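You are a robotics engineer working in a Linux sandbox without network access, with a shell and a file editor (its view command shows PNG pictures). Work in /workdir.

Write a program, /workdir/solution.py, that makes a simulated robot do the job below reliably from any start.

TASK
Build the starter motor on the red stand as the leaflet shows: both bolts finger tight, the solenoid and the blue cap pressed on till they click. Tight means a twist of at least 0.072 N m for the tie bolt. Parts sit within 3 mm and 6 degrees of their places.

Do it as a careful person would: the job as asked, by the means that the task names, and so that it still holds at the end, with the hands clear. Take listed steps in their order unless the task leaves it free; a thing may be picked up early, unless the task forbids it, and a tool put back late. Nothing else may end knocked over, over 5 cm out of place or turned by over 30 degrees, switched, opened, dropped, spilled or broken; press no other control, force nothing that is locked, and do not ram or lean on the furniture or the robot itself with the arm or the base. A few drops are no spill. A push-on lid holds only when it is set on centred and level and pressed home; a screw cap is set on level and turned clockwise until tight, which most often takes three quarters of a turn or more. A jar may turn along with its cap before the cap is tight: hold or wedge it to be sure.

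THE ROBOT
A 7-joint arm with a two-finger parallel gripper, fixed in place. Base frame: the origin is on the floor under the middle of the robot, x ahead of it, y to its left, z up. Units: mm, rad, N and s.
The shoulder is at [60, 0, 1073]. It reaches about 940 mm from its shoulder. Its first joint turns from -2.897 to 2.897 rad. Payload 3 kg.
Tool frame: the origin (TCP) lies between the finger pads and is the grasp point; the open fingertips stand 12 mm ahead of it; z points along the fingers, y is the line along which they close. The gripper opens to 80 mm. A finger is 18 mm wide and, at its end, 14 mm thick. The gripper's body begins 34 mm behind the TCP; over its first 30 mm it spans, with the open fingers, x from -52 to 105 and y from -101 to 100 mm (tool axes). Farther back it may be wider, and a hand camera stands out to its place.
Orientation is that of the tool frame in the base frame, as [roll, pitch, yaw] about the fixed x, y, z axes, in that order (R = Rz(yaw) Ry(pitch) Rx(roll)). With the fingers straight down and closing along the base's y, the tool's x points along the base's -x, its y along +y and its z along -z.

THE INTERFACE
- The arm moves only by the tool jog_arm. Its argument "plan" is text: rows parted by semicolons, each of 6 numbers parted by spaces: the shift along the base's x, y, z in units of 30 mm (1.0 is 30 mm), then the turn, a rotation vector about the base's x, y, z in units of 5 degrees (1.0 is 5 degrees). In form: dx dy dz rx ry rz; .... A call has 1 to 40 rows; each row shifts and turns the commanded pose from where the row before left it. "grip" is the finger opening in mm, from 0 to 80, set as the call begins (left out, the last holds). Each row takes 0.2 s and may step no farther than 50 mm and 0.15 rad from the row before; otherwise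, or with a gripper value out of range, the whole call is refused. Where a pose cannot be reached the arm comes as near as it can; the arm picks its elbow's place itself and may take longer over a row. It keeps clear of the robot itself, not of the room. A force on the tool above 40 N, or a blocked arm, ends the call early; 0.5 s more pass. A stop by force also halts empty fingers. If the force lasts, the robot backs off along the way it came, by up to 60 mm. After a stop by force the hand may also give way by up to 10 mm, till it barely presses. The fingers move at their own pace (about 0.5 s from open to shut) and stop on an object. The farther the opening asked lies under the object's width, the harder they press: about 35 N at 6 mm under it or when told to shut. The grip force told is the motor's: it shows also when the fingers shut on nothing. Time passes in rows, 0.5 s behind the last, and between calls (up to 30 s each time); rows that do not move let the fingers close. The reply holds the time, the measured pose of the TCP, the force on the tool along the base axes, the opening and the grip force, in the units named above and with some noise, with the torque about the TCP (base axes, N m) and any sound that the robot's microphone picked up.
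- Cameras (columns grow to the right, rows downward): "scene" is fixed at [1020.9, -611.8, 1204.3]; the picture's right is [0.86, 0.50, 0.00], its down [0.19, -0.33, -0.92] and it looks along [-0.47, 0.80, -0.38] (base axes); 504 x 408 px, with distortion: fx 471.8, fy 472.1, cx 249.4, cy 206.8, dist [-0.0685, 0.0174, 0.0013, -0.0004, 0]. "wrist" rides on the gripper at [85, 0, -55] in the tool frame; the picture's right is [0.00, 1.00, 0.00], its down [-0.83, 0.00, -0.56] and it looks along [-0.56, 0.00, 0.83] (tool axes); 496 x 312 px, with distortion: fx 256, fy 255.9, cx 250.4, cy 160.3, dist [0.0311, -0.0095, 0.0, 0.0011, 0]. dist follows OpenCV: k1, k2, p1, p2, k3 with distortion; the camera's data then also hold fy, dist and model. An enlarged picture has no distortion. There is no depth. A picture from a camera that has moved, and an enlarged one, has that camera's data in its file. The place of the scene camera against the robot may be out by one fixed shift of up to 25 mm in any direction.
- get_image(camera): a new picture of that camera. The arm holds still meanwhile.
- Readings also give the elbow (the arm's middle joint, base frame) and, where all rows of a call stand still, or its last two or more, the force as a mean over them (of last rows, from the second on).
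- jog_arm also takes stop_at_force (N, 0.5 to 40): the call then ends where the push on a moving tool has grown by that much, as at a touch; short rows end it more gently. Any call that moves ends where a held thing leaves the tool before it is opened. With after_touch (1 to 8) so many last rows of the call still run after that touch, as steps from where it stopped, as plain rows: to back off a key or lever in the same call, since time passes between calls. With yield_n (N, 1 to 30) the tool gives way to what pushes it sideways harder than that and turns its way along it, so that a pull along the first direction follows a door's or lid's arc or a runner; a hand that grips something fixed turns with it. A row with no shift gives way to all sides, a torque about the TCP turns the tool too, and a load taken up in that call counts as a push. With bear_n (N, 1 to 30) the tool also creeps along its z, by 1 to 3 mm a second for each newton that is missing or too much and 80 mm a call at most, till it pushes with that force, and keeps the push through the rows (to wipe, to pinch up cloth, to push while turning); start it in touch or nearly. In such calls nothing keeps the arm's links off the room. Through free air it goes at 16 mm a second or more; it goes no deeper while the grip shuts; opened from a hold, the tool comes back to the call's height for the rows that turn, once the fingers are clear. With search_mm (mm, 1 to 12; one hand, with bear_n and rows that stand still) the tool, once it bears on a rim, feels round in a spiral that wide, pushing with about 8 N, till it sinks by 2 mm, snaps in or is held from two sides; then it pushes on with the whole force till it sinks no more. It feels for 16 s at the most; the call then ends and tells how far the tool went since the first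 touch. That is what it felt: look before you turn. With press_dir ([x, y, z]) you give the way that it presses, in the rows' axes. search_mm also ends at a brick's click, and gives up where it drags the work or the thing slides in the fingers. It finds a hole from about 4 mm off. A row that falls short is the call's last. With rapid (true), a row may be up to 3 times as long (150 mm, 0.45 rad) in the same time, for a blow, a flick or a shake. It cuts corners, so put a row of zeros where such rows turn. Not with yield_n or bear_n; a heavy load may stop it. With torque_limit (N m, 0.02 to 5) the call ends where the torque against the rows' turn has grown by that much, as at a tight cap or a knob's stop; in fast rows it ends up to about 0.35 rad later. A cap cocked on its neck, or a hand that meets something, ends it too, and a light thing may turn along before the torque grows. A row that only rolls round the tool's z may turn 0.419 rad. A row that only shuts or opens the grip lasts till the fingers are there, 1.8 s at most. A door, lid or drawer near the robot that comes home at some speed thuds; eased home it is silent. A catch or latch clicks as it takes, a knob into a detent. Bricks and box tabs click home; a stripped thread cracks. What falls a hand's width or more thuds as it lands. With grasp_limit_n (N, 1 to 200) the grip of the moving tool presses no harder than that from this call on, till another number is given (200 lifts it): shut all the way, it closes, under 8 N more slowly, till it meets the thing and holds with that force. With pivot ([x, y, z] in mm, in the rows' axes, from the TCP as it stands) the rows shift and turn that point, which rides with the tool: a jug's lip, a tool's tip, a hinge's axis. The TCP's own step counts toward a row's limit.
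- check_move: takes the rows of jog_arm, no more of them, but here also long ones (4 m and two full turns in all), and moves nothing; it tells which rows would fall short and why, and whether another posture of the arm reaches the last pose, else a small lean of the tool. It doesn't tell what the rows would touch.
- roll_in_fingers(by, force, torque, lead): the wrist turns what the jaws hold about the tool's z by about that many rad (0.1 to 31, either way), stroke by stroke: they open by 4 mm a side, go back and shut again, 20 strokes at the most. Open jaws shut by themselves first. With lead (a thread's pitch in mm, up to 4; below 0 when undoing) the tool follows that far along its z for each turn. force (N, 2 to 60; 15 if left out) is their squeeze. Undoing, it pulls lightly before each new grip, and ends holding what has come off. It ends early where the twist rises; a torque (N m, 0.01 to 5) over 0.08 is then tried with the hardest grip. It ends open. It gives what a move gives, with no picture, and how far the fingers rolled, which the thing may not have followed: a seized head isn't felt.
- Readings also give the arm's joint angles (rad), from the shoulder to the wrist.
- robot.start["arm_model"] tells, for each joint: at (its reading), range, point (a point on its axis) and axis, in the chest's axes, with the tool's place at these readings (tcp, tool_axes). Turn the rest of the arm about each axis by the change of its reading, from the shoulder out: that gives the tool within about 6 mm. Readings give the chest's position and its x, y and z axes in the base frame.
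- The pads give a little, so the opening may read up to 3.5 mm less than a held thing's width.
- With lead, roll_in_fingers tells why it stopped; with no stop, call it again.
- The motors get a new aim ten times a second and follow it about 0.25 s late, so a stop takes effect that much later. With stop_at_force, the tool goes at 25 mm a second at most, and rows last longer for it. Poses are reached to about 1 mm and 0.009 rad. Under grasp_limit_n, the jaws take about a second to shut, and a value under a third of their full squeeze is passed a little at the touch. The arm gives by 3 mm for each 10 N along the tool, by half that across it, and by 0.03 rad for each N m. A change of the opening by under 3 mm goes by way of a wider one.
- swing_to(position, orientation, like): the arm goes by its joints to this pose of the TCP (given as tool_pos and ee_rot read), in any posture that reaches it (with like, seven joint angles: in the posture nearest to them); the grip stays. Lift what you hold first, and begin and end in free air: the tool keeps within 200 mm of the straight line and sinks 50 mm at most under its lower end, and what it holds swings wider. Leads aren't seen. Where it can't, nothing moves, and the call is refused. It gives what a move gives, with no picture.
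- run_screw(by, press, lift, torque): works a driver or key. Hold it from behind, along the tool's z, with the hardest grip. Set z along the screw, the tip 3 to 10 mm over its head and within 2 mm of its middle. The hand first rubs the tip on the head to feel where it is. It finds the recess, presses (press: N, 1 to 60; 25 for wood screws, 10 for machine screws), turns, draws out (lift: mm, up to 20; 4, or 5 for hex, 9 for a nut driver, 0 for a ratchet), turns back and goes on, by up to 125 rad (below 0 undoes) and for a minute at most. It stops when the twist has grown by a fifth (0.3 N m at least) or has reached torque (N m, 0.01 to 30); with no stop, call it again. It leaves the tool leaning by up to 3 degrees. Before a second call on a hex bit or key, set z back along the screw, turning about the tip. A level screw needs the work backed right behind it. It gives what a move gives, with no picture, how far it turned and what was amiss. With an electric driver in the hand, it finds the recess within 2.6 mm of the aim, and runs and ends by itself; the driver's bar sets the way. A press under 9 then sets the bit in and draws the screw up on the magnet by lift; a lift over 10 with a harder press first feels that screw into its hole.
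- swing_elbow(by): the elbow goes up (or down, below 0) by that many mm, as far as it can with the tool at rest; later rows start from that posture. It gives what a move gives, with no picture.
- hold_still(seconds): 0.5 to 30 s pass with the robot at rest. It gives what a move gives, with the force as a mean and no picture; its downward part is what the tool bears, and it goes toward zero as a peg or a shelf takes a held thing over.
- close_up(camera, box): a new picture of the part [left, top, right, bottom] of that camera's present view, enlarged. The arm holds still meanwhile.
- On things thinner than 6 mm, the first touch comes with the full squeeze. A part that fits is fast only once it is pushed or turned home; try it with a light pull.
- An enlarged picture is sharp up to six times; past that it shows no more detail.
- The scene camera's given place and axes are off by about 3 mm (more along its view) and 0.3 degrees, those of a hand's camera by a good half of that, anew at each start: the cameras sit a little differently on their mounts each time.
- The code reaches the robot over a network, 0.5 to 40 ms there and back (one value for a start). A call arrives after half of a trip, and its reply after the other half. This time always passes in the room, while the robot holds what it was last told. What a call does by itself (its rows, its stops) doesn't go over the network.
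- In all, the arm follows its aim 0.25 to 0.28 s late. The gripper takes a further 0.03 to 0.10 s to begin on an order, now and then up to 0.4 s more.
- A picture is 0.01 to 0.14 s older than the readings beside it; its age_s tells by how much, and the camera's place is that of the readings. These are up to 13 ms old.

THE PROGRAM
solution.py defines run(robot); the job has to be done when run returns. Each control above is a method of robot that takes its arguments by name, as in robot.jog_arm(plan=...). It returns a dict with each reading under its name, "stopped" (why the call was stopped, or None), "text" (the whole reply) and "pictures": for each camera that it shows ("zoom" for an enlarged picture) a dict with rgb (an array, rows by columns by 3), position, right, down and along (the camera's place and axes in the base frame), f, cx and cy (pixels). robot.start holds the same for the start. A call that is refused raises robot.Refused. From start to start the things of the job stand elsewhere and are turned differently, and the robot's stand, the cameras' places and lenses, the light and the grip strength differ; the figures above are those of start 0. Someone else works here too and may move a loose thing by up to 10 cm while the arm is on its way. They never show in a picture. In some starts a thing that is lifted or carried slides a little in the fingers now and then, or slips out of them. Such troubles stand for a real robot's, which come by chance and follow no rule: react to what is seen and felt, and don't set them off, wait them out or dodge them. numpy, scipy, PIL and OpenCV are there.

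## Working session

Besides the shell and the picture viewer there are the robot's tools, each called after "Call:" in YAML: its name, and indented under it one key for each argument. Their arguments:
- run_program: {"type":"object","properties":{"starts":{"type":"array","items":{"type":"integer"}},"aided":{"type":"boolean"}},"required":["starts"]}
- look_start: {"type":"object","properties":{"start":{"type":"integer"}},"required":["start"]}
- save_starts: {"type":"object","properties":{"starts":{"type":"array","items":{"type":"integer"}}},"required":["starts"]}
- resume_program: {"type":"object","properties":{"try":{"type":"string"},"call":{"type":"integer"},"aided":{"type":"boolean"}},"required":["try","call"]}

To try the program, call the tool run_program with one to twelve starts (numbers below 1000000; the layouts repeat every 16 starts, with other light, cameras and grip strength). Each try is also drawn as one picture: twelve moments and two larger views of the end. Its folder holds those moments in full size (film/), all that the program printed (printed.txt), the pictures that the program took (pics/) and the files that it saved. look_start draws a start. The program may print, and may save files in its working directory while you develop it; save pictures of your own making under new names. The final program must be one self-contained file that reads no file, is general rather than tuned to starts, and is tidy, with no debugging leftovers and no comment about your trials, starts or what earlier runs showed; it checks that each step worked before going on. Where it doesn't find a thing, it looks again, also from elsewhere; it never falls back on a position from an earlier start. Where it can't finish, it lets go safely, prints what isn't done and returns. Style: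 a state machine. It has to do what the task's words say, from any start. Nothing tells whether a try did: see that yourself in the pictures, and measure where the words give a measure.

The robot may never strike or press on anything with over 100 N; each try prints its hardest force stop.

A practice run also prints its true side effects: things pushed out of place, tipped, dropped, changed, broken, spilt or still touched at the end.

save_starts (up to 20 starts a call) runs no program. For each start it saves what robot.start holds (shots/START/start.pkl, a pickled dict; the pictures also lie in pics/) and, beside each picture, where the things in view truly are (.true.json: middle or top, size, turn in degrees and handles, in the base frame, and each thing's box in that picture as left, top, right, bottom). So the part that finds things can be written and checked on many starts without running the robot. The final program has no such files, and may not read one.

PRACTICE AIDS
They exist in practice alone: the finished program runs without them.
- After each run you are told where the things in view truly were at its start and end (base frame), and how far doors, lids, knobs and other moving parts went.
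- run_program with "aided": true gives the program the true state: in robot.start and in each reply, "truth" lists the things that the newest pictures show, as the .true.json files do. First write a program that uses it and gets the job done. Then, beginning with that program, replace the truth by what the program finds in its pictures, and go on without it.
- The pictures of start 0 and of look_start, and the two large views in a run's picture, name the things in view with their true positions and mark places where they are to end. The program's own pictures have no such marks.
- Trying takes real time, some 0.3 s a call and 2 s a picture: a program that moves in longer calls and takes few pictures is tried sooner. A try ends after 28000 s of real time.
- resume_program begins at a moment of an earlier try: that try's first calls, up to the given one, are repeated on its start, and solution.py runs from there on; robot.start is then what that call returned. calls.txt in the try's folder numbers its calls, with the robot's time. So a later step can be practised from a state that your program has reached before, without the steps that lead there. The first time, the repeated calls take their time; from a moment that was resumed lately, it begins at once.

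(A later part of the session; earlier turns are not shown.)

```bash
cd /workdir; ls; ls dev src; wc -l src/*; cat src/a_geometry.py src/b_parts.py
```

```text
__pycache__
dev
pics
runs
shots
solution.py
src
start0
tmp
dev:
base.py
benches.pkl
build.sh
cal.py
cal6.pkl
cal6_0.99.pkl
cal6_1.0.pkl
cal6_1.01.pkl
cal6b.pkl
cal8_0.pkl
cal8_12.pkl
cal8_13.pkl
cal8_2.pkl
cal8_3.pkl
cal8_4.pkl
cal8_6.pkl
cal8_7.pkl
dims.py
k2.py
k3.py
kin.py
l.sh
lib.py
maps.py
mkb.py
mont.py
p1.py
p2.py
p3.py
p4.py
q.py
q1.py
q2.py
q3.py
rect.py
resume.py
s.sh
sheet.py
show.py
snap.py
sub.py
sv.py
t1.py
t2.py
t3.py
t_collect.py
t_log.py
t_settle.py
t_stand.py
t_survey.py
t_x.py
v.py
world.py

src:
a_geometry.py
b_parts.py
c_vision.py
d_arm.py
e_bench.py
f_plan.py
g_job.py
  235 src/a_geometry.py
  201 src/b_parts.py
  321 src/c_vision.py
  197 src/d_arm.py
  196 src/e_bench.py
  233 src/f_plan.py
  429 src/g_job.py
 1812 total
"""Builds the starter motor on the red stand, as a state machine.

The parts are known by their shapes. Their outlines are fitted to the edges in the hand
camera's pictures: on the bench, in the fingers and once more on the motor.
Units are mm, N and s; angles are in degrees unless a name or comment says rad.
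A pose is a 4 x 4 matrix in the base frame.
"""
import copy
import itertools
from collections import Counter
from dataclasses import dataclass, field
from functools import cache, cached_property

import cv2
import numpy as np
from scipy import ndimage
from scipy.interpolate import interp1d
from scipy.spatial import ConvexHull
from scipy.spatial.transform import Rotation


# ---------------------------------------------------------------------------- geometry

def shift(x=0.0, y=0.0, z=0.0):
    pose = np.eye(4)
    pose[:3, 3] = x, y, z
    return pose


def turn(axis, degrees):
    i, j = {'x': (1, 2), 'y': (2, 0), 'z': (0, 1)}[axis]
    cos, sin = np.cos(np.radians(degrees)), np.sin(np.radians(degrees))
    pose = np.eye(4)
    pose[i, i], pose[i, j], pose[j, i], pose[j, j] = cos, -sin, sin, cos
    return pose


def twist(six):
    """The pose given by a shift and a rotation vector (rad)."""
    pose = shift(*six[:3])
    pose[:3, :3] = Rotation.from_rotvec(six[3:]).as_matrix()
    return pose


inv = np.linalg.inv
norm = np.linalg.norm


def unit(vectors):
    return vectors / (norm(vectors, axis=-1, keepdims=True) + 1e-12)


def apply(pose, points):
    return np.asarray(points, float) @ pose[:3, :3].T + pose[:3, 3]


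def yaw_of(pose):
    return np.degrees(np.arctan2(pose[1, 0], pose[0, 0]))


def lean_of(pose):
    return np.degrees(np.arccos(np.clip(pose[2, 2], -1, 1)))


def wrap(degrees, period=360):
    return (degrees + period / 2) % period - period / 2


def rotation_between(start, end):
    return Rotation.from_matrix(end[:3, :3] @ start[:3, :3].T).as_rotvec()


def line_points(start, end, gap):
    """Points along a line, each followed by the line's direction."""
    start, end = np.asarray(start, float), np.asarray(end, float)
    length = norm(end - start)
    count = max(1, round(length / gap))
    points = start + (end - start) * ((np.arange(count) + 0.5) / count)[:, None]
    return np.hstack([points, np.tile((end - start) / length, (count, 1))])


def circle(radius, z):
    a = np.arange(16) * np.pi / 8
    return np.c_[radius * np.cos(a), radius * np.sin(a), z + 0 * a]


class Lathe:
    """A solid of revolution about an upright axis, given by its (radius, height) section."""
    CELL = 0.1

    def __init__(self, *section, at=(0, 0)):
        self.section, self.at = np.array(section, float), np.array(at, float)
        self.radius, self.top = self.section.max(0)
        self.foot = self.section[:, 1].min()

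    @cached_property
    def filled(self):
        corners = np.round((self.section - (0, self.foot)) / self.CELL).astype(np.int32) + (0, 1)
        cells = np.zeros(corners.max(0)[::-1] + 2, np.uint8)
        return cv2.erode(cv2.fillPoly(cells, [corners], 1), np.ones((3, 3))) > 0

    def contains(self, points):
        rows = (points[..., 2] - self.foot) / self.CELL + 1.5
        columns = np.hypot(points[..., 0] - self.at[0], points[..., 1] - self.at[1]) / self.CELL
        height, width = self.filled.shape
        return self.filled[np.clip(rows, 0, height - 1).astype(int),
                           np.minimum(columns + 0.5, width - 1).astype(int)]

    @cached_property
    def shoulders(self):
        """The corners of the section that no other corner both overtops and outreaches."""
        return np.array([corner for corner in self.section if (self.section >= corner).all(1).sum() == 1])

    def distance(self, points):
        """The distance from the solid, with its hollows filled."""
        radii, heights = norm(points[..., :2] - self.at, axis=-1), points[..., 2]
        outside = np.min([np.maximum(radii - r, heights - z) for r, z in self.shoulders], 0)
        return np.maximum(outside, self.foot - heights)

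    def profile(self):
        return np.vstack([self.section, self.shoulders]) + (norm(self.at), 0)

    def hulls(self):
        """Sets of points whose convex hulls make up the solid."""
        return [np.vstack([circle(r, self.foot), circle(r, z)]) + (*self.at, 0) for r, z in self.shoulders]

    def edges(self, eye, gap):
        found = []
        bearing = np.arctan2(*(eye[:2] - self.at)[::-1])
        distance = norm(eye[:2] - self.at)
        for (r, z), (next_r, next_z) in zip(self.section, np.roll(self.section, -1, 0)):
            if r == 0:
                continue
            a = np.linspace(0, 2 * np.pi, max(16, round(2 * np.pi * r / gap)), endpoint=False)
            cos, sin, zero = np.cos(a), np.sin(a), 0 * a
            found.append(np.c_[r * cos, r * sin, z + zero, -sin, cos, zero])
            if r == next_r and distance > r:
                for side in (-1, 1):
                    a = bearing + side * np.arccos(r / distance)
                    x, y = r * np.cos(a), r * np.sin(a)
                    found.append(line_points((x, y, z), (x, y, next_z), gap))
        return np.vstack(found) + (*self.at, 0, 0, 0, 0)


class Cog(Lathe):
    """A spur gear with a bore."""

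    def __init__(self, teeth, bore, root, tip, height):
        super().__init__((bore, 0), (root + 0.1, 0), (root + 0.1, height), (bore, height))
        self.radius, self.bore, self.blank = tip, rod(bore, 0, height), rod(tip - 0.4, 0, height)
        self.shoulders = np.array([(tip, height), (tip, 0)])
        a = (np.arange(teeth)[:, None] + (-0.35, -0.12, 0.12, 0.35)).ravel() * 2 * np.pi / teeth
        self.corners = np.c_[np.cos(a), np.sin(a)] * np.tile((root, tip, tip, root), teeth)[:, None]

    def edges(self, eye, gap):
        found = [self.bore.edges(eye, gap)]
        if norm(eye) > 350:     # too far to see the teeth
            return np.vstack([*found, self.blank.edges(eye, gap)])
        for a, b in zip(self.corners, np.roll(self.corners, -1, 0)):
            found += [line_points((*a, z), (*b, z), gap) for z in (self.foot, self.top)]
            if a @ eye[:2] > 0.86 * self.radius * norm(eye[:2]):
                found.append(line_points((*a, self.foot), (*a, self.top), gap))
        return np.vstack(found)


class Prism:
    """An upright solid on a convex polygon whose corners run anticlockwise."""

    def __init__(self, corners, foot, top):
        self.corners, self.foot, self.top = np.array(corners, float), foot, top
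        sides = np.roll(self.corners, -1, 0) - self.corners
        self.normals = sides[:, ::-1] * (1, -1) / norm(sides, axis=1)[:, None]
        self.offsets = (self.normals * self.corners).sum(1)

    def profile(self):
        """Points (radius, height) that bound the solid as it spins about the origin."""
        return [(norm(self.corners, axis=1).max(), z) for z in (self.foot, self.top)]

    def contains(self, points):
        return self.distance(points) < -0.1

    def distance(self, points):
        beside = (points[..., :2] @ self.normals.T - self.offsets).max(-1)
        return np.maximum(beside, np.maximum(self.foot - points[..., 2], points[..., 2] - self.top))

    def hulls(self):
        return [np.array([(*corner, z) for corner in self.corners for z in (self.foot, self.top)])]

    def edges(self, eye, gap):
        found = []
        for a, b in zip(self.corners, np.roll(self.corners, -1, 0)):
            found += [line_points((*a, z), (*b, z), gap) for z in (self.foot, self.top)]
            found.append(line_points((*a, self.foot), (*a, self.top), gap))
        return np.vstack(found)


def box(x0, x1, y0, y1, foot, top, yaw=0):
    corners = np.array([(x0, y0), (x1, y0), (x1, y1), (x0, y1)])
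    return Prism(corners @ turn('z', yaw)[:2, :2].T, foot, top)


def hexagon(across_flats, foot, top, at=(0, 0), yaw=0):
    a = np.radians(yaw + np.arange(0, 360, 60))
    return Prism(np.c_[np.cos(a), np.sin(a)] * across_flats / np.sqrt(3) + at, foot, top)


def rod(radius, foot, top, at=(0, 0)):
    return Lathe((0, foot), (radius, foot), (radius, top), (0, top), at=at)


RAY_STEPS = np.r_[0.4, 0.8, np.arange(1.5, 30, 1.0), np.arange(30, 130, 2.5)]


def hidden(solids, points, eye):
    """Which of the points the solids hide from the eye (all in one frame)."""
    rays = (eye - points) / norm(eye - points, axis=1)[:, None]
    samples = points[:, None] + rays[:, None] * RAY_STEPS[:, None]
    result = np.zeros(len(points), bool)
    for solid in solids:
        result[~result] = solid.contains(samples[~result]).any(1)
    return result


def outline(solids, eye, gap, screens=()):
    """The points of the solids' edges that the eye sees, and the edges' directions there.

    screens lists other things that may hide them, as (solids, pose in the solids' frame).
    """
    edges = np.vstack([solid.edges(eye, gap) for solid in solids])
    for others, pose in ((solids, np.eye(4)), *screens):
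        back = inv(pose)
        edges = edges[~hidden(others, apply(back, edges[:, :3]), apply(back, eye))]
    return edges[:, :3], edges[:, 3:]


# ---------------------------------------------------------------------------- the things

BENCH_HEIGHT = 740      # nominal; the stand's fit gives the true height
SOLENOID_X = 56
LUG_Y = 37
BOLT_PITCH = 1.0
LEAFLET_SLOPE = 2.0
TOOLBOX_HEIGHT = 175
PINS = [tuple(apply(turn('z', a), (14.3, 0, 0))[:2]) for a in (90, 210, 330)]

# The stand's frame: on the bench under the motor's axis, x towards the solenoid.
STAND = [
    Lathe((19.4, 50), (31, 50), (31, 72), (26, 72), (26, 75.8), (24.8, 77), (21.5, 77), (19.4, 74.9)),
    Lathe((11.4, 54.4), (23, 54.4), (23, 72), (15, 72), (15, 75.9), (14, 77), (12.6, 77), (11.4, 75.7),
          at=(SOLENOID_X, 0)),
    *[Lathe((3.3, 50), (8.2, 50), (8.2, 72), (5.6, 72), (3.3, 69.7), at=(0, y)) for y in (-LUG_Y, LUG_Y)],
    box(-48.3, 91, -54.2, 54.2, 44, 49.8)]
STAND_FOOT = box(-63.2, 106, -68, 68, 0, 6)

# The wooden block's frame: on the bench under the armature's hole.
BOLT_HOLES = (54, 102)
BLOCK = [box(-38, 131.8, -96, 27, 0, 52), box(-13.8, 13.8, -80, -52.4, 51.9, 52.1),
         box(53, 67, -73, -59, 51.9, 52.1), rod(3, 52, 64, (102, -66))]

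STEEL, BRASS, CREAM = (-0.1, -0.12), (-0.02, 0.24), (-0.04, 0.01)
COPPER, RED, BLUE = (0.16, 0.04), (0.5, -0.05), (-0.48, -0.6)


@dataclass
class Band:
    """A stretch of a part that the fingers can grip."""
    width: float
    low: float
    high: float
    drop: float = 0         # held here, the part has to be let go this far above its place


@dataclass(eq=False)
class Kind:
    """A kind of part. Its frame lies on its axis, at its foot."""
    name: str
    solids: list
    bands: list             # the first is for a standing part
    hue: tuple              # against that of the bench
    entry: float            # this far above its place it begins to engage
    period: float = 0       # it looks the same again after this turn; 0 if it is round
    keyed: bool = False     # the leaflet shows how it is to be turned
    flats: tuple = ()       # directions along which the fingers must close
    marks: tuple = ()       # circles (radius, height) by which it is told from afar
    rests_at: float = 0     # the height of its foot while it waits in the wooden block

    @property
    def height(self):
        return max(solid.top for solid in self.solids)

    @cached_property
    def profile(self):
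        return np.vstack([solid.profile() for solid in self.solids])

    @property
    def radius(self):
        return self.profile[:, 0].max()

    @cached_property
    def rests(self):
        """The poses in which it can come to rest on a level floor, with its middle over the origin."""
        hull, found = ConvexHull(np.vstack([self.profile, self.profile * (-1, 1)])), []
        for ends, (outward, upward, offset) in zip(hull.points[hull.simplices], hull.equations):
            pose = shift(z=-offset) @ turn('y', np.degrees(np.arctan2(outward, -upward)))
            pose[0, 3] = -pose[0, 2] * self.height / 2
            first, last = sorted(apply(pose, np.insert(ends, 1, 0, axis=1))[:, 0])
            if outward > -1e-6 and first < 0 < last and last - first > 0.15 * self.height:
                found.append(pose)
        return found


PINION = Kind(
    'pinion drive',
    [Lathe((0, 18), (18.9, 18), (18.9, 35.8), (17.4, 37.4), (12, 37.4), (12, 59.9), (7.8, 59.9),
           (6.4, 58.3), (6.4, 20), (0, 20)), rod(12, 0, 18.1)],
    bands=[Band(24, 48.5, 60)], hue=STEEL, entry=47, marks=((12, 60), (7.2, 59), (18.9, 35)))
CARRIER = Kind(
    'planet carrier',
    [Lathe((0, 0), (5.1, 0), (6, 1.1), (6, 46.1), (20.9, 46.1), (20.9, 53.3), (20.2, 54), (0, 54)),
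     *[Lathe((0, 54), (3, 54), (3, 63.8), (1.9, 64.9), (0, 64.9), at=pin) for pin in PINS]],
    bands=[Band(42, 41.5, 53.3)], hue=STEEL, entry=47, period=120, keyed=True, marks=((20.9, 53),))
PLANET = Kind(
    'planet gear', [Cog(16, 3.3, 7.85, 9.3, 12)],
    bands=[Band(18.5, 2, 12)], hue=BRASS, entry=11, period=22.5, marks=((8.6, 12), (8.8, 2), (3.3, 12)))
RING = Kind(
    'ring gear',
    [Lathe((23.8, 0), (30, 0), (30, 39.8), (25.8, 39.8), (25.8, 43.4), (24.9, 44.9), (23.8, 44.9))],
    bands=[Band(60, 22, 40)], hue=CREAM, entry=38, marks=((30, 40), (23.8, 45), (25.8, 41)))
DISC = Kind(
    'bearing disc',
    [Lathe((5.6, 0), (23.3, 0), (23.3, 2), (11, 2), (11, 13), (6.9, 13), (5.6, 11.5))],
    bands=[Band(22, 7.8, 13)], hue=BRASS, entry=7, marks=((23.3, 2), (11, 13), (6.2, 12)))
ARMATURE = Kind(
    'armature',
    [Lathe((0, 30.3), (20.9, 30.3), (20.9, 66), (12, 75), (12, 92), (4, 92), (4, 108), (3, 109), (0, 109)),
     rod(5, 0, 30.4)],
    bands=[Band(24, 77.5, 92), Band(42, 38, 66)], hue=COPPER, entry=25, marks=((20.9, 66), (12, 92), (3.7, 108)), rests_at=27)
YOKE = Kind(
    'field yoke',
    [Lathe((21.9, 0), (29.9, 0), (29.9, 39.2), (29.9, 45.2), (29.9, 67.8), (27.3, 67.8), (26.3, 66.8),
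           (26.3, 63), (21.9, 63))],
    bands=[Band(60, 54, 68)], hue=STEEL, entry=62, marks=((29.9, 68), (26.6, 67), (21.9, 63)))
BRUSHES = Kind(
    'brush ring',
    [Lathe((12.55, 0.2), (25.85, 0.2), (25.85, 2.9), (12.55, 2.9)),
     *[box(14.5, 23.5, -5, 5, 3, 16, yaw) for yaw in (45, 135, 225, 315)]],
    bands=[Band(47, 6.5, 16)], hue=COPPER, entry=16, period=90, keyed=True, flats=(45, 135), marks=((25.9, 2), (12.5, 3)))
BRACKET = Kind(
    'rear bracket',
    [Lathe((4.25, 0), (30, 0), (30, 16.3), (28.5, 18), (11, 18), (11, 27.8), (10, 29), (4.25, 29)),
     *[Lathe((3.4, 11.4), (7.8, 11.4), (7.8, 17.7), (4.7, 17.7), (3.4, 16.4), at=(0, y))
       for y in (-LUG_Y, LUG_Y)]],
    bands=[Band(22, 19.3, 28)], hue=STEEL, entry=28, period=180, keyed=True, flats=tuple(np.arange(0, 180, 22.5)), marks=((30, 16), (10.7, 28), (4.3, 29)))
BOLT = Kind(
    'tie bolt',
    [rod(6, 136, 137.1), hexagon(10, 137, 146, yaw=30), rod(2.45, 0, 136.2)],
    bands=[Band(10, 138, 146), Band(5, 110, 136, 21)], hue=BRASS, entry=137, period=60, flats=(0, 60, 120), marks=((6, 136), (5.3, 146)), rests_at=5)
CORE = Kind(
    'solenoid core',
    [Lathe((0, 0), (10.2, 0), (11, 0.8), (11, 7.5), (11, 10.4), (11, 42.5), (9.7, 44), (3, 44), (3, 54.7),
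           (1.9, 56), (0, 56))],
    bands=[Band(22, 26, 42.5)], hue=STEEL, entry=23, marks=((10.8, 43), (3, 55), (11, 1)))
SPRING = Kind(
    'return spring', [Lathe((4.4, 0.5), (5.8, 0.5), (5.8, 20), (4.4, 20))],
    bands=[Band(12, 2, 20)], hue=RED, entry=12, marks=((5.8, 20), (5.8, 10), (5.8, 1)), rests_at=52)
CAN = Kind(
    'solenoid can',
    [Lathe((0, 0), (21.9, 0), (21.9, 56.2), (20.8, 56.7), (20.8, 66), (20.3, 67), (0, 67)),
     *[solid for y in (-11, 11) for solid in (rod(3.3, 71, 82, (0, y)), hexagon(11, 67, 71, (0, y), 90))]],
    bands=[Band(44, 37, 56)], hue=STEEL, entry=48, period=180, keyed=True, flats=tuple(range(0, 180, 18)), marks=((20.8, 67), (21.9, 56), (21.9, 0)))
CAP = Kind(
    'blue cap', [Lathe((0, 0), (13.4, 0), (13.4, 12.8), (12.5, 14), (0, 14))],
    bands=[Band(27, 2, 13)], hue=BLUE, entry=11, marks=((13.2, 13.5),))
KINDS = (PINION, CARRIER, PLANET, RING, DISC, ARMATURE, YOKE, BRUSHES, BRACKET, BOLT, CORE, SPRING, CAN, CAP)


@dataclass(eq=False)
class Thing:
    kind: Kind
    pose: np.ndarray
    score: float = 0.0
    balked: list = field(default_factory=list)      # poses in which the hand did not get to it

    @property
    def middle(self):
        return apply(self.pose, (0, 0, self.kind.height / 2))

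    @property
    def neck(self):
        """The thing's frame, raised to where it is gripped."""
        return self.pose @ shift(z=self.kind.bands[0].low + 4)

    @property
    def stands(self):
        return lean_of(self.pose) < 8

    @property
    def uphill(self):
        """The direction, about its own axis, of the side that is uppermost."""
        return np.degrees(np.arctan2(self.pose[2, 1], self.pose[2, 0]))

    def skin(self):
        """Points on the thing's outside, however it is turned about its axis."""
        rings = [circle(r, z) for r, z in self.kind.profile]
        return apply(self.pose, np.vstack([*rings, np.linspace(0, (0, 0, self.kind.height), 15)]))

    def hulls(self):
        return [apply(self.pose, hull) for solid in self.kind.solids for hull in solid.hulls()]

    @property
    def top(self):
        return self.skin()[:, 2].max()

    def bounds(self, margin):
        """Points around the thing, that far off it."""
        radius = self.kind.radius + margin
        return apply(self.pose, np.vstack([circle(radius, z) for z in (-margin / 2, self.kind.height + margin / 2)]))


@dataclass
class Step:
    kind: Kind
    seat: tuple             # where the part's foot belongs, in the stand's frame
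    fastening: str = ''
    proud: float = 0        # it rests this much higher before it is fastened


LEAFLET = [
    Step(PINION, (0, 0, 30)), Step(CARRIER, (0, 0, 44)), *[Step(PLANET, (*pin, 98)) for pin in PINS],
    Step(RING, (0, 0, 72)), Step(DISC, (0, 0, 110)), Step(ARMATURE, (0, 0, 98)), Step(YOKE, (0, 0, 112)),
    Step(BRUSHES, (0, 0, 175)), Step(BRACKET, (0, 0, 180)),
    *[Step(BOLT, (0, y, 61.7), 'screw', 6) for y in (LUG_Y, -LUG_Y)],
    Step(CORE, (SOLENOID_X, 0, 54.4)), Step(SPRING, (SOLENOID_X, 0, 98.4)),
    Step(CAN, (SOLENOID_X, 0, 72), 'press'), Step(CAP, (0, 0, 199), 'press')]
```

```bash
cd /workdir; cat src/c_vision.py
```

```text
# ---------------------------------------------------------------------------- pictures

def sample(image, pixels):
    flat = pixels.reshape(-1, 2).astype(np.float32)
    padded = np.vstack([flat, np.zeros((1024 - len(flat) % 1024, 2), np.float32)])
    values = cv2.remap(image, padded.reshape(-1, 1024, 2), None, cv2.INTER_LINEAR,
                       borderMode=cv2.BORDER_REPLICATE)
    return values.reshape(len(padded), -1)[:len(flat)].reshape(pixels.shape[:-1] + image.shape[2:])


def edge_field(tones):
    """Per pixel: the edge's strength (0 to 1) times the cos and sin of twice its normal's angle."""
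    gx = cv2.Sobel(tones, cv2.CV_32F, 1, 0, scale=1 / 8)
    gy = cv2.Sobel(tones, cv2.CV_32F, 0, 1, scale=1 / 8)
    mean = np.full(3, 1 / 3, np.float32)
    cos, sin = (gx * gx - gy * gy) @ mean, (2 * gx * gy) @ mean
    return np.dstack([cos, sin]) / (np.hypot(cos, sin)[..., None] + 0.02 ** 2)


class Picture:
    """An enlarged picture with its camera's pose; mount corrects that pose."""

    def __init__(self, data, mount=np.eye(4), screens=()):
        self.rgb, self.f = data['rgb'], data['f']
        self.middle = np.array([data['cx'], data['cy']])
        self.told = shift(*data['position'])
        axes = np.column_stack([data['right'], data['down'], data['along']])
        self.told[:3, :3] = Rotation.from_matrix(axes).as_matrix()
        self.pose = self.told @ mount
        self.screens = list(screens)

    @property
    def eye(self):
        return self.pose[:3, 3]

    def pixels(self, in_camera):
        return self.middle + self.f * in_camera[..., :2] / np.maximum(in_camera[..., 2:], 1)

    def project(self, points):
        return self.pixels(apply(inv(self.pose), points))

    def on_level(self, pixels, z):
        """Where the pixels' rays meet the level plane at height z."""
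        flat = (np.asarray(pixels, float) - self.middle) / self.f
        rays = flat @ self.pose[:3, :2].T + self.pose[:3, 2]
        return self.eye + rays * (z - self.eye[2]) / np.minimum(rays[..., 2:], -0.05)

    def holds(self, pixels, margin=3):
        limit = np.array(self.rgb.shape[1::-1]) - 1 - margin
        return ((pixels > margin) & (pixels < limit)).all(-1)

    def scale_at(self, points):
        """Pixels per mm."""
        return self.f / np.maximum((points - self.eye) @ self.pose[:3, 2], 1)

    @cached_property
    def tones(self):
        """Logarithmic colours, in which an edge is as plain in the shade as in the light."""
        return np.log(cv2.GaussianBlur(self.rgb.astype(np.float32), (0, 0), 0.9) + 25)

    @cached_property
    def edges(self):
        return edge_field(self.tones)

    @cached_property
    def hues(self):
        """Per pixel: how much redder than green it is, and how much greener than blue."""
        return self.tones[..., :2] - self.tones[..., 1:]

    def mask(self, shapes):
        """The pixels that show the convex hulls of these sets of points."""
        mask = np.zeros(self.rgb.shape[:2], np.uint8)
        for points in shapes:
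            if (self.scale_at(points) < self.f).all():
                cv2.fillConvexPoly(mask, cv2.convexHull(self.project(points).astype(np.int32)), 1)
        return mask

    def keep_new_edges(self, earlier, level, known):
        """Wipes out the edges that an earlier picture from here shows too, and those of known shapes."""
        pixels = np.dstack(np.indices(self.rgb.shape[:2])[::-1])
        there = earlier.project(self.on_level(pixels, level))
        old = np.maximum(sample(norm(earlier.edges, axis=2), there), self.mask(known) | ~earlier.holds(there))
        gain = norm(self.edges, axis=2) - cv2.dilate(old, np.ones((5, 5)))
        self.edges = self.edges * np.clip(8 * gain - 0.4, 0, 1)[..., None]

    def outline(self, solids, pose, gap):
        back = inv(pose)
        screens = [(others, back @ where) for others, where in self.screens]
        points, directions = outline(solids, apply(back, self.eye), gap, screens)
        pixels = self.project(apply(pose, points))
        along = self.project(apply(pose, points + 0.1 * directions)) - pixels
        lengths = norm(along, axis=1) + 1e-9
        normals = along[:, ::-1] * (1, -1) / lengths[:, None]
        evenly = np.diff(np.floor(np.cumsum(lengths / (0.1 * self.scale_at(apply(pose, points)).max(initial=0.1)))), prepend=0) > 0
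        keep = self.holds(pixels) & evenly
        return points[keep], pixels[keep], normals[keep]

    def agreement(self, pixels, normals, blur=0):
        """How well the picture's edges run across the normals at these pixels (-1 to 1)."""
        edges = cv2.GaussianBlur(self.edges, (0, 0), blur) if blur else self.edges
        nx, ny = normals.T
        return (sample(edges, pixels) * np.c_[nx * nx - ny * ny, 2 * nx * ny]).sum(-1)

    def nearest_edges(self, pixels, normals, reach):
        """The way along each normal to the likeliest edge (pixels), and that edge's weight."""
        steps = np.arange(-np.ceil(reach) - 2.5, np.ceil(reach) + 3)
        tones = sample(self.tones, pixels[:, None] + normals[:, None] * steps[:, None])
        slope = np.sqrt((np.diff(tones, axis=1) ** 2).mean(2))
        before, here, after = slope[:, :-2], slope[:, 1:-1], slope[:, 2:]
        offsets = steps[1:-2] + 0.5
        merit = np.sqrt(here) * ((here >= before) & (here > after)) * np.exp(-(offsets / reach) ** 2)
        best = np.arange(len(pixels)), merit.argmax(1)
        before, here, after = before[best], here[best], after[best]
        fraction = 0.5 * (after - before) / np.maximum(2 * here - before - after, 1e-6)
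        weights = here ** 2 / (here ** 2 + 0.025 ** 2) * (merit[best] > 0)
        return offsets[best[1]] + np.clip(fraction, -1, 1), weights


def edge_equations(picture, solids, pose, reach, gap):
    """Normal equations for the twist of a thing, in its own frame, that lays it on the edges."""
    points, pixels, normals = picture.outline(solids, pose, gap)
    if len(points) < 10:
        return np.zeros((6, 6)), np.zeros(6)
    scale = picture.scale_at(apply(pose, points)).mean()
    reach = max(reach * scale, 1.2)
    offsets, weights = picture.nearest_edges(pixels, normals, reach)
    weights = weights / (1 + (offsets / (0.7 * reach)) ** 2) ** 2
    nudges = np.diag([1e-2] * 3 + [1e-4] * 3)
    rates = np.column_stack([
        ((picture.project(apply(pose @ twist(nudge), points)) - pixels) * normals).sum(1) / nudge.sum()
        for nudge in nudges])
    return rates.T @ (rates * weights[:, None]) / 20, rates.T @ (offsets * weights) / 20


def fit(pictures, solids, pose, freedom, gap=0.8, reaches=(1.2, 0.8, 0.5, 0.35, 0.25), about=None):
    """Refines a pose. freedom: how far it may be off, as a twist in the frame about, or its own."""
    stiffness = 1 / (np.array(freedom, float) ** 2 + 1e-12)
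    link = np.eye(6) if about is None else twist_map(inv(pose) @ about)
    moved = np.zeros(6)
    for reach in reaches:
        a, b = map(sum, zip(*(edge_equations(picture, solids, pose, reach, gap) for picture in pictures)))
        step = np.linalg.solve(link.T @ a @ link + np.diag(stiffness), link.T @ b - stiffness * moved)
        moved += step
        pose = pose @ twist(link @ step)
    return pose


def likeness(pictures, solids, pose, gap=0.8):
    """The share of a thing's outline that the pictures show at this pose."""
    marks = np.concatenate([p.agreement(*p.outline(solids, pose, gap)[1:]) for p in pictures])
    return marks.sum() / (len(marks) + 10)


LEVEL = np.eye(3)[:2]


def best_shift(pictures, solids, pose, span, axes=LEVEL, gap=1.5):
    """The best pose on a grid of shifts along two base axes, and before it its score."""
    steps = np.linspace(-span, span, max(21, int(span)) if span > 3 else 9 if span else 1)
    shifts = np.array(list(itertools.product(steps, steps))) @ axes
    total, count = np.zeros(len(shifts)), 10
    for picture in pictures:
        points, _, normals = picture.outline(solids, pose, gap)
        blur = picture.scale_at(pose[:3, 3]) * span / len(steps)
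        pixels = picture.project(apply(pose, points) + shifts[:, None])
        total, count = total + picture.agreement(pixels, normals, blur).sum(1), count + len(points)
    return total.max() / count, shift(*shifts[total.argmax()]) @ pose


def best_of(scored):
    return max(scored, key=lambda option: option[0])


def search(pictures, solids, pose, span, yaws=(0,), axes=LEVEL, gap=1.5):
    """The best pose on a grid of shifts and of turns about the thing's own axis."""
    return best_of(best_shift(pictures, solids, pose @ turn('z', yaw), span, axes, gap) for yaw in yaws)[1]


def find_near(pictures, kind, pose, span, gap=0.8):
    """The part of this kind that stands within span of the pose, however it is turned."""
    yaws = np.arange(0, kind.period or 1, 3.0)
    angular = kind.period and not kind.keyed and gap < 1
    body = kind.solids[:1] if kind.keyed else kind.solids[:2]
    pose = search(pictures, body, pose, span, yaws[::2] if angular else (0,), gap=2 * gap)
    if span > 5:
        pose = search(pictures, body, pose, span / 5, gap=2 * gap)
    if kind.keyed or angular:
        pose = search(pictures[:2], kind.solids, pose, 0.6 * (gap < 1), yaws[::1 + (gap > 1)], gap=3 * gap)
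    pose = fit(pictures, kind.solids, pose, (2, 2, 0, 0, 0, 0.05 * bool(kind.period)), gap, (0.7, 0.4, 0.25))
    return Thing(kind, pose, likeness(pictures, kind.solids, pose, gap))


def find_fallen(pictures, kind, pose, span=4):
    """The part of this kind that lies or leans about as the pose says."""
    part = Thing(kind, search(pictures, kind.solids, pose, span, gap=2))
    if kind.period:
        part.pose = search(pictures, kind.solids, part.pose, 1.5, np.linspace(0, kind.period, 12, False), gap=2)
    swing = min(0.15, 6 / kind.height)
    part.pose = fit(pictures, kind.solids, part.pose, (3, 3, 3, swing, swing, 0.1 * bool(kind.period)), 1.2,
                    (2.5, 2, 1.5, 1, 0.7, 0.4, 0.25), part.pose @ shift(z=kind.height / 2))
    part.score = likeness(pictures, kind.solids, part.pose)
    return part


def find_in_hand(pictures, part, hand):
    """The pose of a part in the fingers, in which it may have spun, slid down or swung."""
    kind, up, across = part.kind, np.array([0.0, 0.0, 1.0]), hand[:3, 1]
    yaws = np.arange(-12, 13, 3) if kind.period and kind is not CAN else (0,)
    if kind is BOLT:
        yaws = np.arange(-30, 30, 6)
    spin = 0.03 * bool(kind.period)
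    pose = search(pictures, kind.solids, shift(z=-5) @ part.pose, 7, yaws, np.array([up, 0.2 * across]))
    pose = fit(pictures, kind.solids, pose, (0.5, 0.5, 0.5, 0.01, 0.01, spin), about=shift(*hand[:3, 3]))
    found = [(likeness(pictures, kind.solids, pose), pose)]
    if found[0][0] < 0.42:
        swings = [best_shift(pictures, kind.solids, hand @ turn('y', tilt) @ inv(hand) @ part.pose, 9,
                             np.array([up, 0.6 * np.cross(across, up)]))
                  for tilt in np.arange(-30, 30, min(4, 150 / kind.height))]
        for _, pose in sorted(swings, key=lambda swing: -swing[0])[:4]:
            pose = search(pictures, kind.solids, pose, 0, yaws)
            pose = fit(pictures, kind.solids, pose, (1, 1, 1, 0.02, 0.04, 0.02), about=hand)
            found.append((likeness(pictures, kind.solids, pose) - 0.07, pose))
    return best_of(found)[1]


def twist_map(pose):
    """The matrix that carries a small twist from a frame into the frame that pose is given in."""
    axes, origin = pose[:3, :3], pose[:3, 3]
    return np.block([[axes, np.cross(origin, axes.T).T], [np.zeros((3, 3)), axes]])


def fit_mount(pictures, solids, pose):
    """Fits an upright thing together with the way in which the camera sits on the hand."""
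    stiffness = 1 / np.array([20, 20, 20, 1e-6, 1e-6, 0.1, 3, 3, 3, 0.005, 0.005, 0.005]) ** 2
    moved = np.zeros(12)
    for span in (10, 3, 0, 0, 0):
        matrix, vector = np.diag(stiffness), -stiffness * moved
        for picture in pictures:
            own = pose
            if span:
                own = search([picture], solids, pose, span, axes=picture.pose[:3, :2].T, gap=3)
                own = fit([picture], solids, own, (3, 3, 3, 0, 0, 0.03), 2, (1.2, 0.7, 0.4))
            a, b = edge_equations(picture, solids, own, 0.3, 1.2)
            apart = inv(pose) @ own
            b = b + a @ np.r_[apart[:3, 3], rotation_between(np.eye(4), apart)]
            link = np.hstack([np.eye(6), -twist_map(inv(pose) @ picture.pose)])
            matrix, vector = matrix + link.T @ a @ link, vector + link.T @ b
        step = np.linalg.solve(matrix, vector)
        moved += step
        pose = pose @ twist(step[:6])
        for picture in pictures:
            picture.pose = picture.pose @ twist(step[6:])
    return pose, inv(pictures[0].told) @ pictures[0].pose


class Chart:
    """A level grid of 1 mm cells on which pictures are laid."""

    def __init__(self, frame, x_range, y_range):
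        self.frame = frame @ shift(x_range[0], y_range[0])
        self.size = np.array([np.ptp(x_range), np.ptp(y_range)])

    def lay(self, picture, image):
        """The image as it falls on the grid: the patch, its valid cells and its first cell."""
        height, width = image.shape[:2]
        corners = np.array([(0, 0), (width, 0), (width, height), (0, height)], float)
        cells = apply(inv(self.frame), picture.on_level(corners, self.frame[2, 3]))[:, :2]
        low, high = (np.clip(v, -150, self.size + 150).astype(int) for v in (cells.min(0), cells.max(0)))
        lens = np.array([[picture.f, 0, picture.middle[0]], [0, picture.f, picture.middle[1]], [0, 0, 1]])
        warp = lens @ (inv(picture.pose) @ self.frame @ shift(*low))[:3, [0, 1, 3]]
        patch, valid = (cv2.warpPerspective(source, warp, tuple(np.maximum(high - low, 8)), borderMode=border,
                                            flags=cv2.INTER_LINEAR | cv2.WARP_INVERSE_MAP)
                        for source, border in ((image, cv2.BORDER_REPLICATE),
                                               (np.ones((height, width), np.float32), cv2.BORDER_CONSTANT)))
        return patch, valid, low

    def paste(self, patch, first, scale=1.0):
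        return cv2.warpAffine(patch, np.c_[np.eye(2) * scale, first], tuple(self.size))

    def circle_scores(self, pictures, circle_sets):
        """For each set of circles (radius, height): how plainly it shows around each cell."""
        sums = np.zeros((len(circle_sets), 2, *self.size[::-1]), np.float32)
        for picture in pictures:
            tones, valid, low = self.lay(picture, picture.tones)
            edges = edge_field(tones) * valid[..., None]
            eye = apply(inv(self.frame), picture.eye)
            for (total, seen), circles in zip(sums, circle_sets):
                for radius, height in circles:
                    scale = 1 - height / eye[2]
                    half = int(radius / scale) + 3
                    spots = np.arange(-half, half + 1) + 1j * np.arange(-half, half + 1)[:, None]
                    ring = np.exp(-(abs(spots) - radius / scale) ** 2)
                    ring = ring / ring.sum() * np.exp(2j * np.angle(spots))
                    score = cv2.filter2D(edges[..., 0], -1, ring.real) + cv2.filter2D(edges[..., 1], -1, ring.imag)
                    weight = cv2.blur(valid, ring.shape, borderType=cv2.BORDER_CONSTANT) ** 4
                    first = eye[:2] + (low - eye[:2]) * scale
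                    total += self.paste(score * weight, first, scale)
                    seen += self.paste(weight, first, scale)
        return [total / (seen + 0.3 * len(circles)) for (total, seen), circles in zip(sums, circle_sets)]

    def peaks(self, score, count, apart=14):
        """The poses of the highest peaks, with their scores."""
        score, found = score.copy(), []
        for _ in range(count):
            _, value, _, cell = cv2.minMaxLoc(score)
            found.append((value, self.frame @ shift(*cell)))
            cv2.circle(score, cell, apart, -1, -1)
        return found


def red_patches(picture):
    """Places within reach, at the stand's height, where the picture shows red; the largest first."""
    redness = picture.hues @ (1, -1.2)
    mask = (redness > np.median(redness) + 0.25).astype(np.uint8)
    _, _, stats, middles = cv2.connectedComponentsWithStats(cv2.morphologyEx(mask, cv2.MORPH_CLOSE, np.ones((5, 5))))
    places = picture.on_level(middles[1:], BENCH_HEIGHT + 35)
    areas = stats[1:, cv2.CC_STAT_AREA] / picture.scale_at(places) ** 2
    return [places[i] for i in np.argsort(-areas)
            if 2000 < areas[i] < 35000 and 300 < norm((places[i] - SHOULDER)[:2]) < 820]
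```

```bash
cd /workdir; cat src/d_arm.py
```

```text
# ---------------------------------------------------------------------------- the arm

SHOULDER = np.array([60.0, 0.0, 1073.0])
FINGERS_DOWN = np.diag([-1.0, 1.0, -1.0, 1.0])
CAMERA_PLACE = np.array([85.0, 0.0, -55.0])
CAMERA_SQUINT = 34.3    # between the fingers and the hand camera's axis
SETTLING_ROWS = 3
PAD_MIDDLE = 3          # ahead of the TCP


def attitude(heading, tilt=0.0):
    """The hand with its camera facing the heading and its fingers tilted that way from plumb."""
    return turn('z', heading) @ turn('y', -tilt) @ FINGERS_DOWN


def bearing_of(point):
    return np.degrees(np.arctan2(point[1] - SHOULDER[1], point[0] - SHOULDER[0]))


def coordinates(hand):
    """The hand's place, its lean as a level rotation vector, and its heading.

    The heading is counted so that the last joint's stop is never crossed.
    """
    x, y, z = hand[:3, 2]
    lean = np.array([y, -x, 0]) * np.arctan2(np.hypot(x, y), -z) / (np.hypot(x, y) + 1e-12)
    middle = bearing_of(hand[:3, 3]) + 45
    heading = yaw_of(twist(np.r_[0, 0, 0, -lean]) @ hand @ FINGERS_DOWN)
    return np.r_[hand[:3, 3], np.degrees(lean[:2]), middle + wrap(heading - middle)]


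def hand_at(place):
    return twist(np.r_[place[:3], np.radians(place[3:5]), 0]) @ attitude(place[5])


def heading_of(hand):
    return coordinates(hand)[5]


def posture(hand):
    """The likeliest posture of the arm at this pose of the hand.

    Returns the frame of the wrist joint (x up the forearm, y to its left), and the room
    that is left to the nearest limit, in mm or degrees; below 0 the pose is out of reach.
    """
    across, along = hand[:3, 1], hand[:3, 2]
    last = bearing_of(hand[:3, 3]) - heading_of(hand) + np.arange(-90, 91, 3)
    left = np.outer(np.cos(np.radians(last)), across) + np.outer(np.sin(np.radians(last)), hand[:3, 0])
    offset = np.cross(left, along)
    wrist = apply(hand, (0, 0, -207)) + 88 * offset
    span, home = norm(SHOULDER - wrist, axis=1), unit(SHOULDER - wrist)
    up = unit((0, 0, 1) - home * home[:, 2:])
    side = np.cross(home, up)
    angle = np.arccos(np.clip((span ** 2 + 393 ** 2 - 327 ** 2) / (2 * span * 393), -1, 1)) + 0.21
    on_home, on_up, on_side = ((left * axis).sum(1) for axis in (home, up, side))
    sine = -on_home / np.tan(angle) / np.hypot(on_up, on_side)
    swivel = np.arcsin(np.clip(sine, -1, 1)) - np.arctan2(on_up, on_side)
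    elbow = up * np.cos(swivel)[:, None] + side * np.sin(swivel)[:, None]
    forearm = home * np.cos(angle)[:, None] + elbow * np.sin(angle)[:, None]
    roll = np.degrees(np.arccos(np.clip((np.cross(home, elbow) * left).sum(1), -1, 1)))
    bend = np.degrees(np.arctan2((forearm * offset).sum(1), -forearm @ along))
    room = np.min([716 - span, span - 230, 50 - abs(np.degrees(swivel)), 140 - roll, bend + 26, 170 - bend,
                   last + 198, 108 - last, 100 * (1 - abs(sine))], 0)
    best = np.argmin(20 * np.degrees(swivel) ** 2 + roll ** 2 + 1000 * np.maximum(3 - room, 0))
    frame = shift(*wrist[best])
    frame[:3, :3] = np.column_stack([forearm[best], left[best], np.cross(forearm[best], left[best])])
    return frame, room[best]


def reach_left(hand):
    return posture(hand)[1]


def finger_boxes(opening):
    inner = opening / 2
    return [box(-half, half, inner + near, inner + far, back, front, yaw)
            for half, near, far, back, front in ((9, 0, 14.5, -7, 12), (10.5, 7, 21, -16, -7),
                                                 (10.5, 12, 27, -34, -16))
            for yaw in (0, 180)]


def rows_along(corners, step):
    """Poses along the lines through the corners, eased at both ends if the steps are long."""
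    places = np.array([coordinates(corner) for corner in corners])
    ways = np.diff(places, axis=0)
    rows = np.maximum(norm(ways[:, :3], axis=1) / step, (norm(ways[:, 3:5], axis=1) + abs(ways[:, 5])) / 6.5)
    marks = np.r_[0, np.cumsum(rows + 1e-6)]
    count = int(marks[-1]) + 1
    speeds = np.r_[0.3, 0.7, np.ones(count - 1), 0.7, 0.3] if step > 10 and count > 1 else np.ones(count)
    return [hand_at(place) for place in interp1d(marks / marks[-1], places, axis=0)(
        np.minimum(np.cumsum(speeds) / speeds.sum(), 1))]


def stepped(pose, row):
    """The pose after a shift along the base axes and a turn about them."""
    result = twist(row) @ pose
    result[:3, 3] = pose[:3, 3] + row[:3]
    return result


def row_between(start, end):
    return np.r_[end[:3, 3] - start[:3, 3], rotation_between(start, end)]


def nearest_on_path(poses, pose):
    between = [stepped(start, share * row_between(start, end))
               for start, end in itertools.pairwise(poses) for share in np.linspace(0, 1, 11)]
    return min(between, key=lambda other: norm(row_between(other, pose) * (1, 1, 1, 50, 50, 50)))


class Arm:
    """Moves the hand. It keeps track of the pose aimed at, which the arm meets only roughly."""

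    def __init__(self, robot):
        self.robot = robot
        self.aim, self.samples, self.sounds = None, 0, ''
        self.note(robot.hold_still(seconds=0.5), disturbed=True)

    def note(self, reply, path=(), disturbed=False):
        self.reply = reply
        roll, pitch, yaw = np.degrees(reply['ee_rot'])
        self.pose = shift(*reply['tool_pos']) @ turn('z', yaw) @ turn('y', pitch) @ turn('x', roll)
        self.force = np.array(reply['ft_force'])
        self.opening = reply['gripper_width']
        self.sounds += f' {reply.get("heard") or ""}'.rstrip()
        if reply['stopped'] and "row's line" in reply['text'] and path:
            self.aim = nearest_on_path(path, self.pose)
        elif disturbed or reply['stopped'] or norm(self.pose[:3, 3] - self.aim[:3, 3]) > 15:
            self.aim, self.samples = self.pose.copy(), 0
        elif norm(self.force) < 5:
            self.samples = min(self.samples + 1, 12)
            self.aim = stepped(self.aim, row_between(self.aim, self.pose) / self.samples)
        return reply['stopped']

    def follow(self, poses, **options):
        """Runs through the poses, a row each. Returns why it stopped early, if it did."""
        for first in range(0, len(poses), 40):
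            path = [self.aim, *poses[first:first + 40]]
            rows = [row_between(*pair) / np.repeat((30, np.radians(5)), 3) for pair in itertools.pairwise(path)]
            plan = '; '.join(' '.join(f'{value:.5f}' for value in row) for row in rows)
            self.aim = path[-1]
            if self.note(self.robot.jog_arm(plan=plan, **options), path):
                break
        return self.reply['stopped']

    def move(self, *goals, step=35.0, **options):
        legs = [rows_along(ends, step) for ends in itertools.pairwise((self.aim, *goals))]
        return self.follow(sum(legs, []) + [goals[-1]] * SETTLING_ROWS, **options)

    def align(self, goal):
        """Goes to a near goal and corrects what the readings show to be missing sideways."""
        for _ in range(4):
            if self.move(goal):
                break
            miss = self.pose[:2, 3] - goal[:2, 3]
            if norm(miss) < 0.55:
                break
            self.aim = shift(*(0.6 * miss)) @ goal
        return self.reply['stopped']

    def rise(self, by, step=35.0, **options):
        return self.move(shift(z=by) @ self.aim, step=step, **options)

    def grip(self, opening, **options):
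        self.follow([self.aim] * 2, grip=float(np.clip(opening, 0, 80)), **options)

    def raise_elbow(self):
        self.note(self.robot.swing_elbow(by=200), disturbed=True)


class HandCamera:
    def __init__(self, robot, arm):
        self.robot, self.arm = robot, arm
        self.whole = Picture(robot.get_image(camera='wrist')['pictures']['wrist'])
        self.on_hand = inv(arm.pose) @ self.whole.told
        self.mount = np.eye(4)

    def shoot(self, points, most=6.0):
        """An enlarged picture that just holds the points, as far as they are in view."""
        size = np.array(self.whole.rgb.shape[1::-1], float)
        in_camera = apply(inv(self.arm.pose @ self.on_hand @ self.mount), np.reshape(points, (-1, 3)))
        pixels = np.clip(self.whole.pixels(in_camera), 0, size)
        most = min(most, 8 * max(in_camera[:, 2].mean(), 50) / self.whole.f)
        extent = size * np.clip((np.ptp(pixels, axis=0) / size).max() * 1.03, 1 / most, 0.98)
        corner = np.clip((pixels.min(0) + pixels.max(0) - extent) / 2, 0, size - extent)
        reply = self.robot.close_up(camera='wrist', box=[round(v) for v in (*corner, *(corner + extent))])
        fingers = (finger_boxes(self.arm.opening), self.arm.pose)
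        return Picture(reply['pictures']['zoom'], self.mount, [fingers])


def viewpoint(target, heading, slant, distance, off_axis=8):
    """The hand's pose from which the camera sees the target at this slant from plumb."""
    hand = attitude(heading, slant + off_axis - CAMERA_SQUINT)
    eye = np.asarray(target) - attitude(heading, slant)[:3, 2] * distance
    return shift(*(eye - apply(hand, CAMERA_PLACE))) @ hand
```

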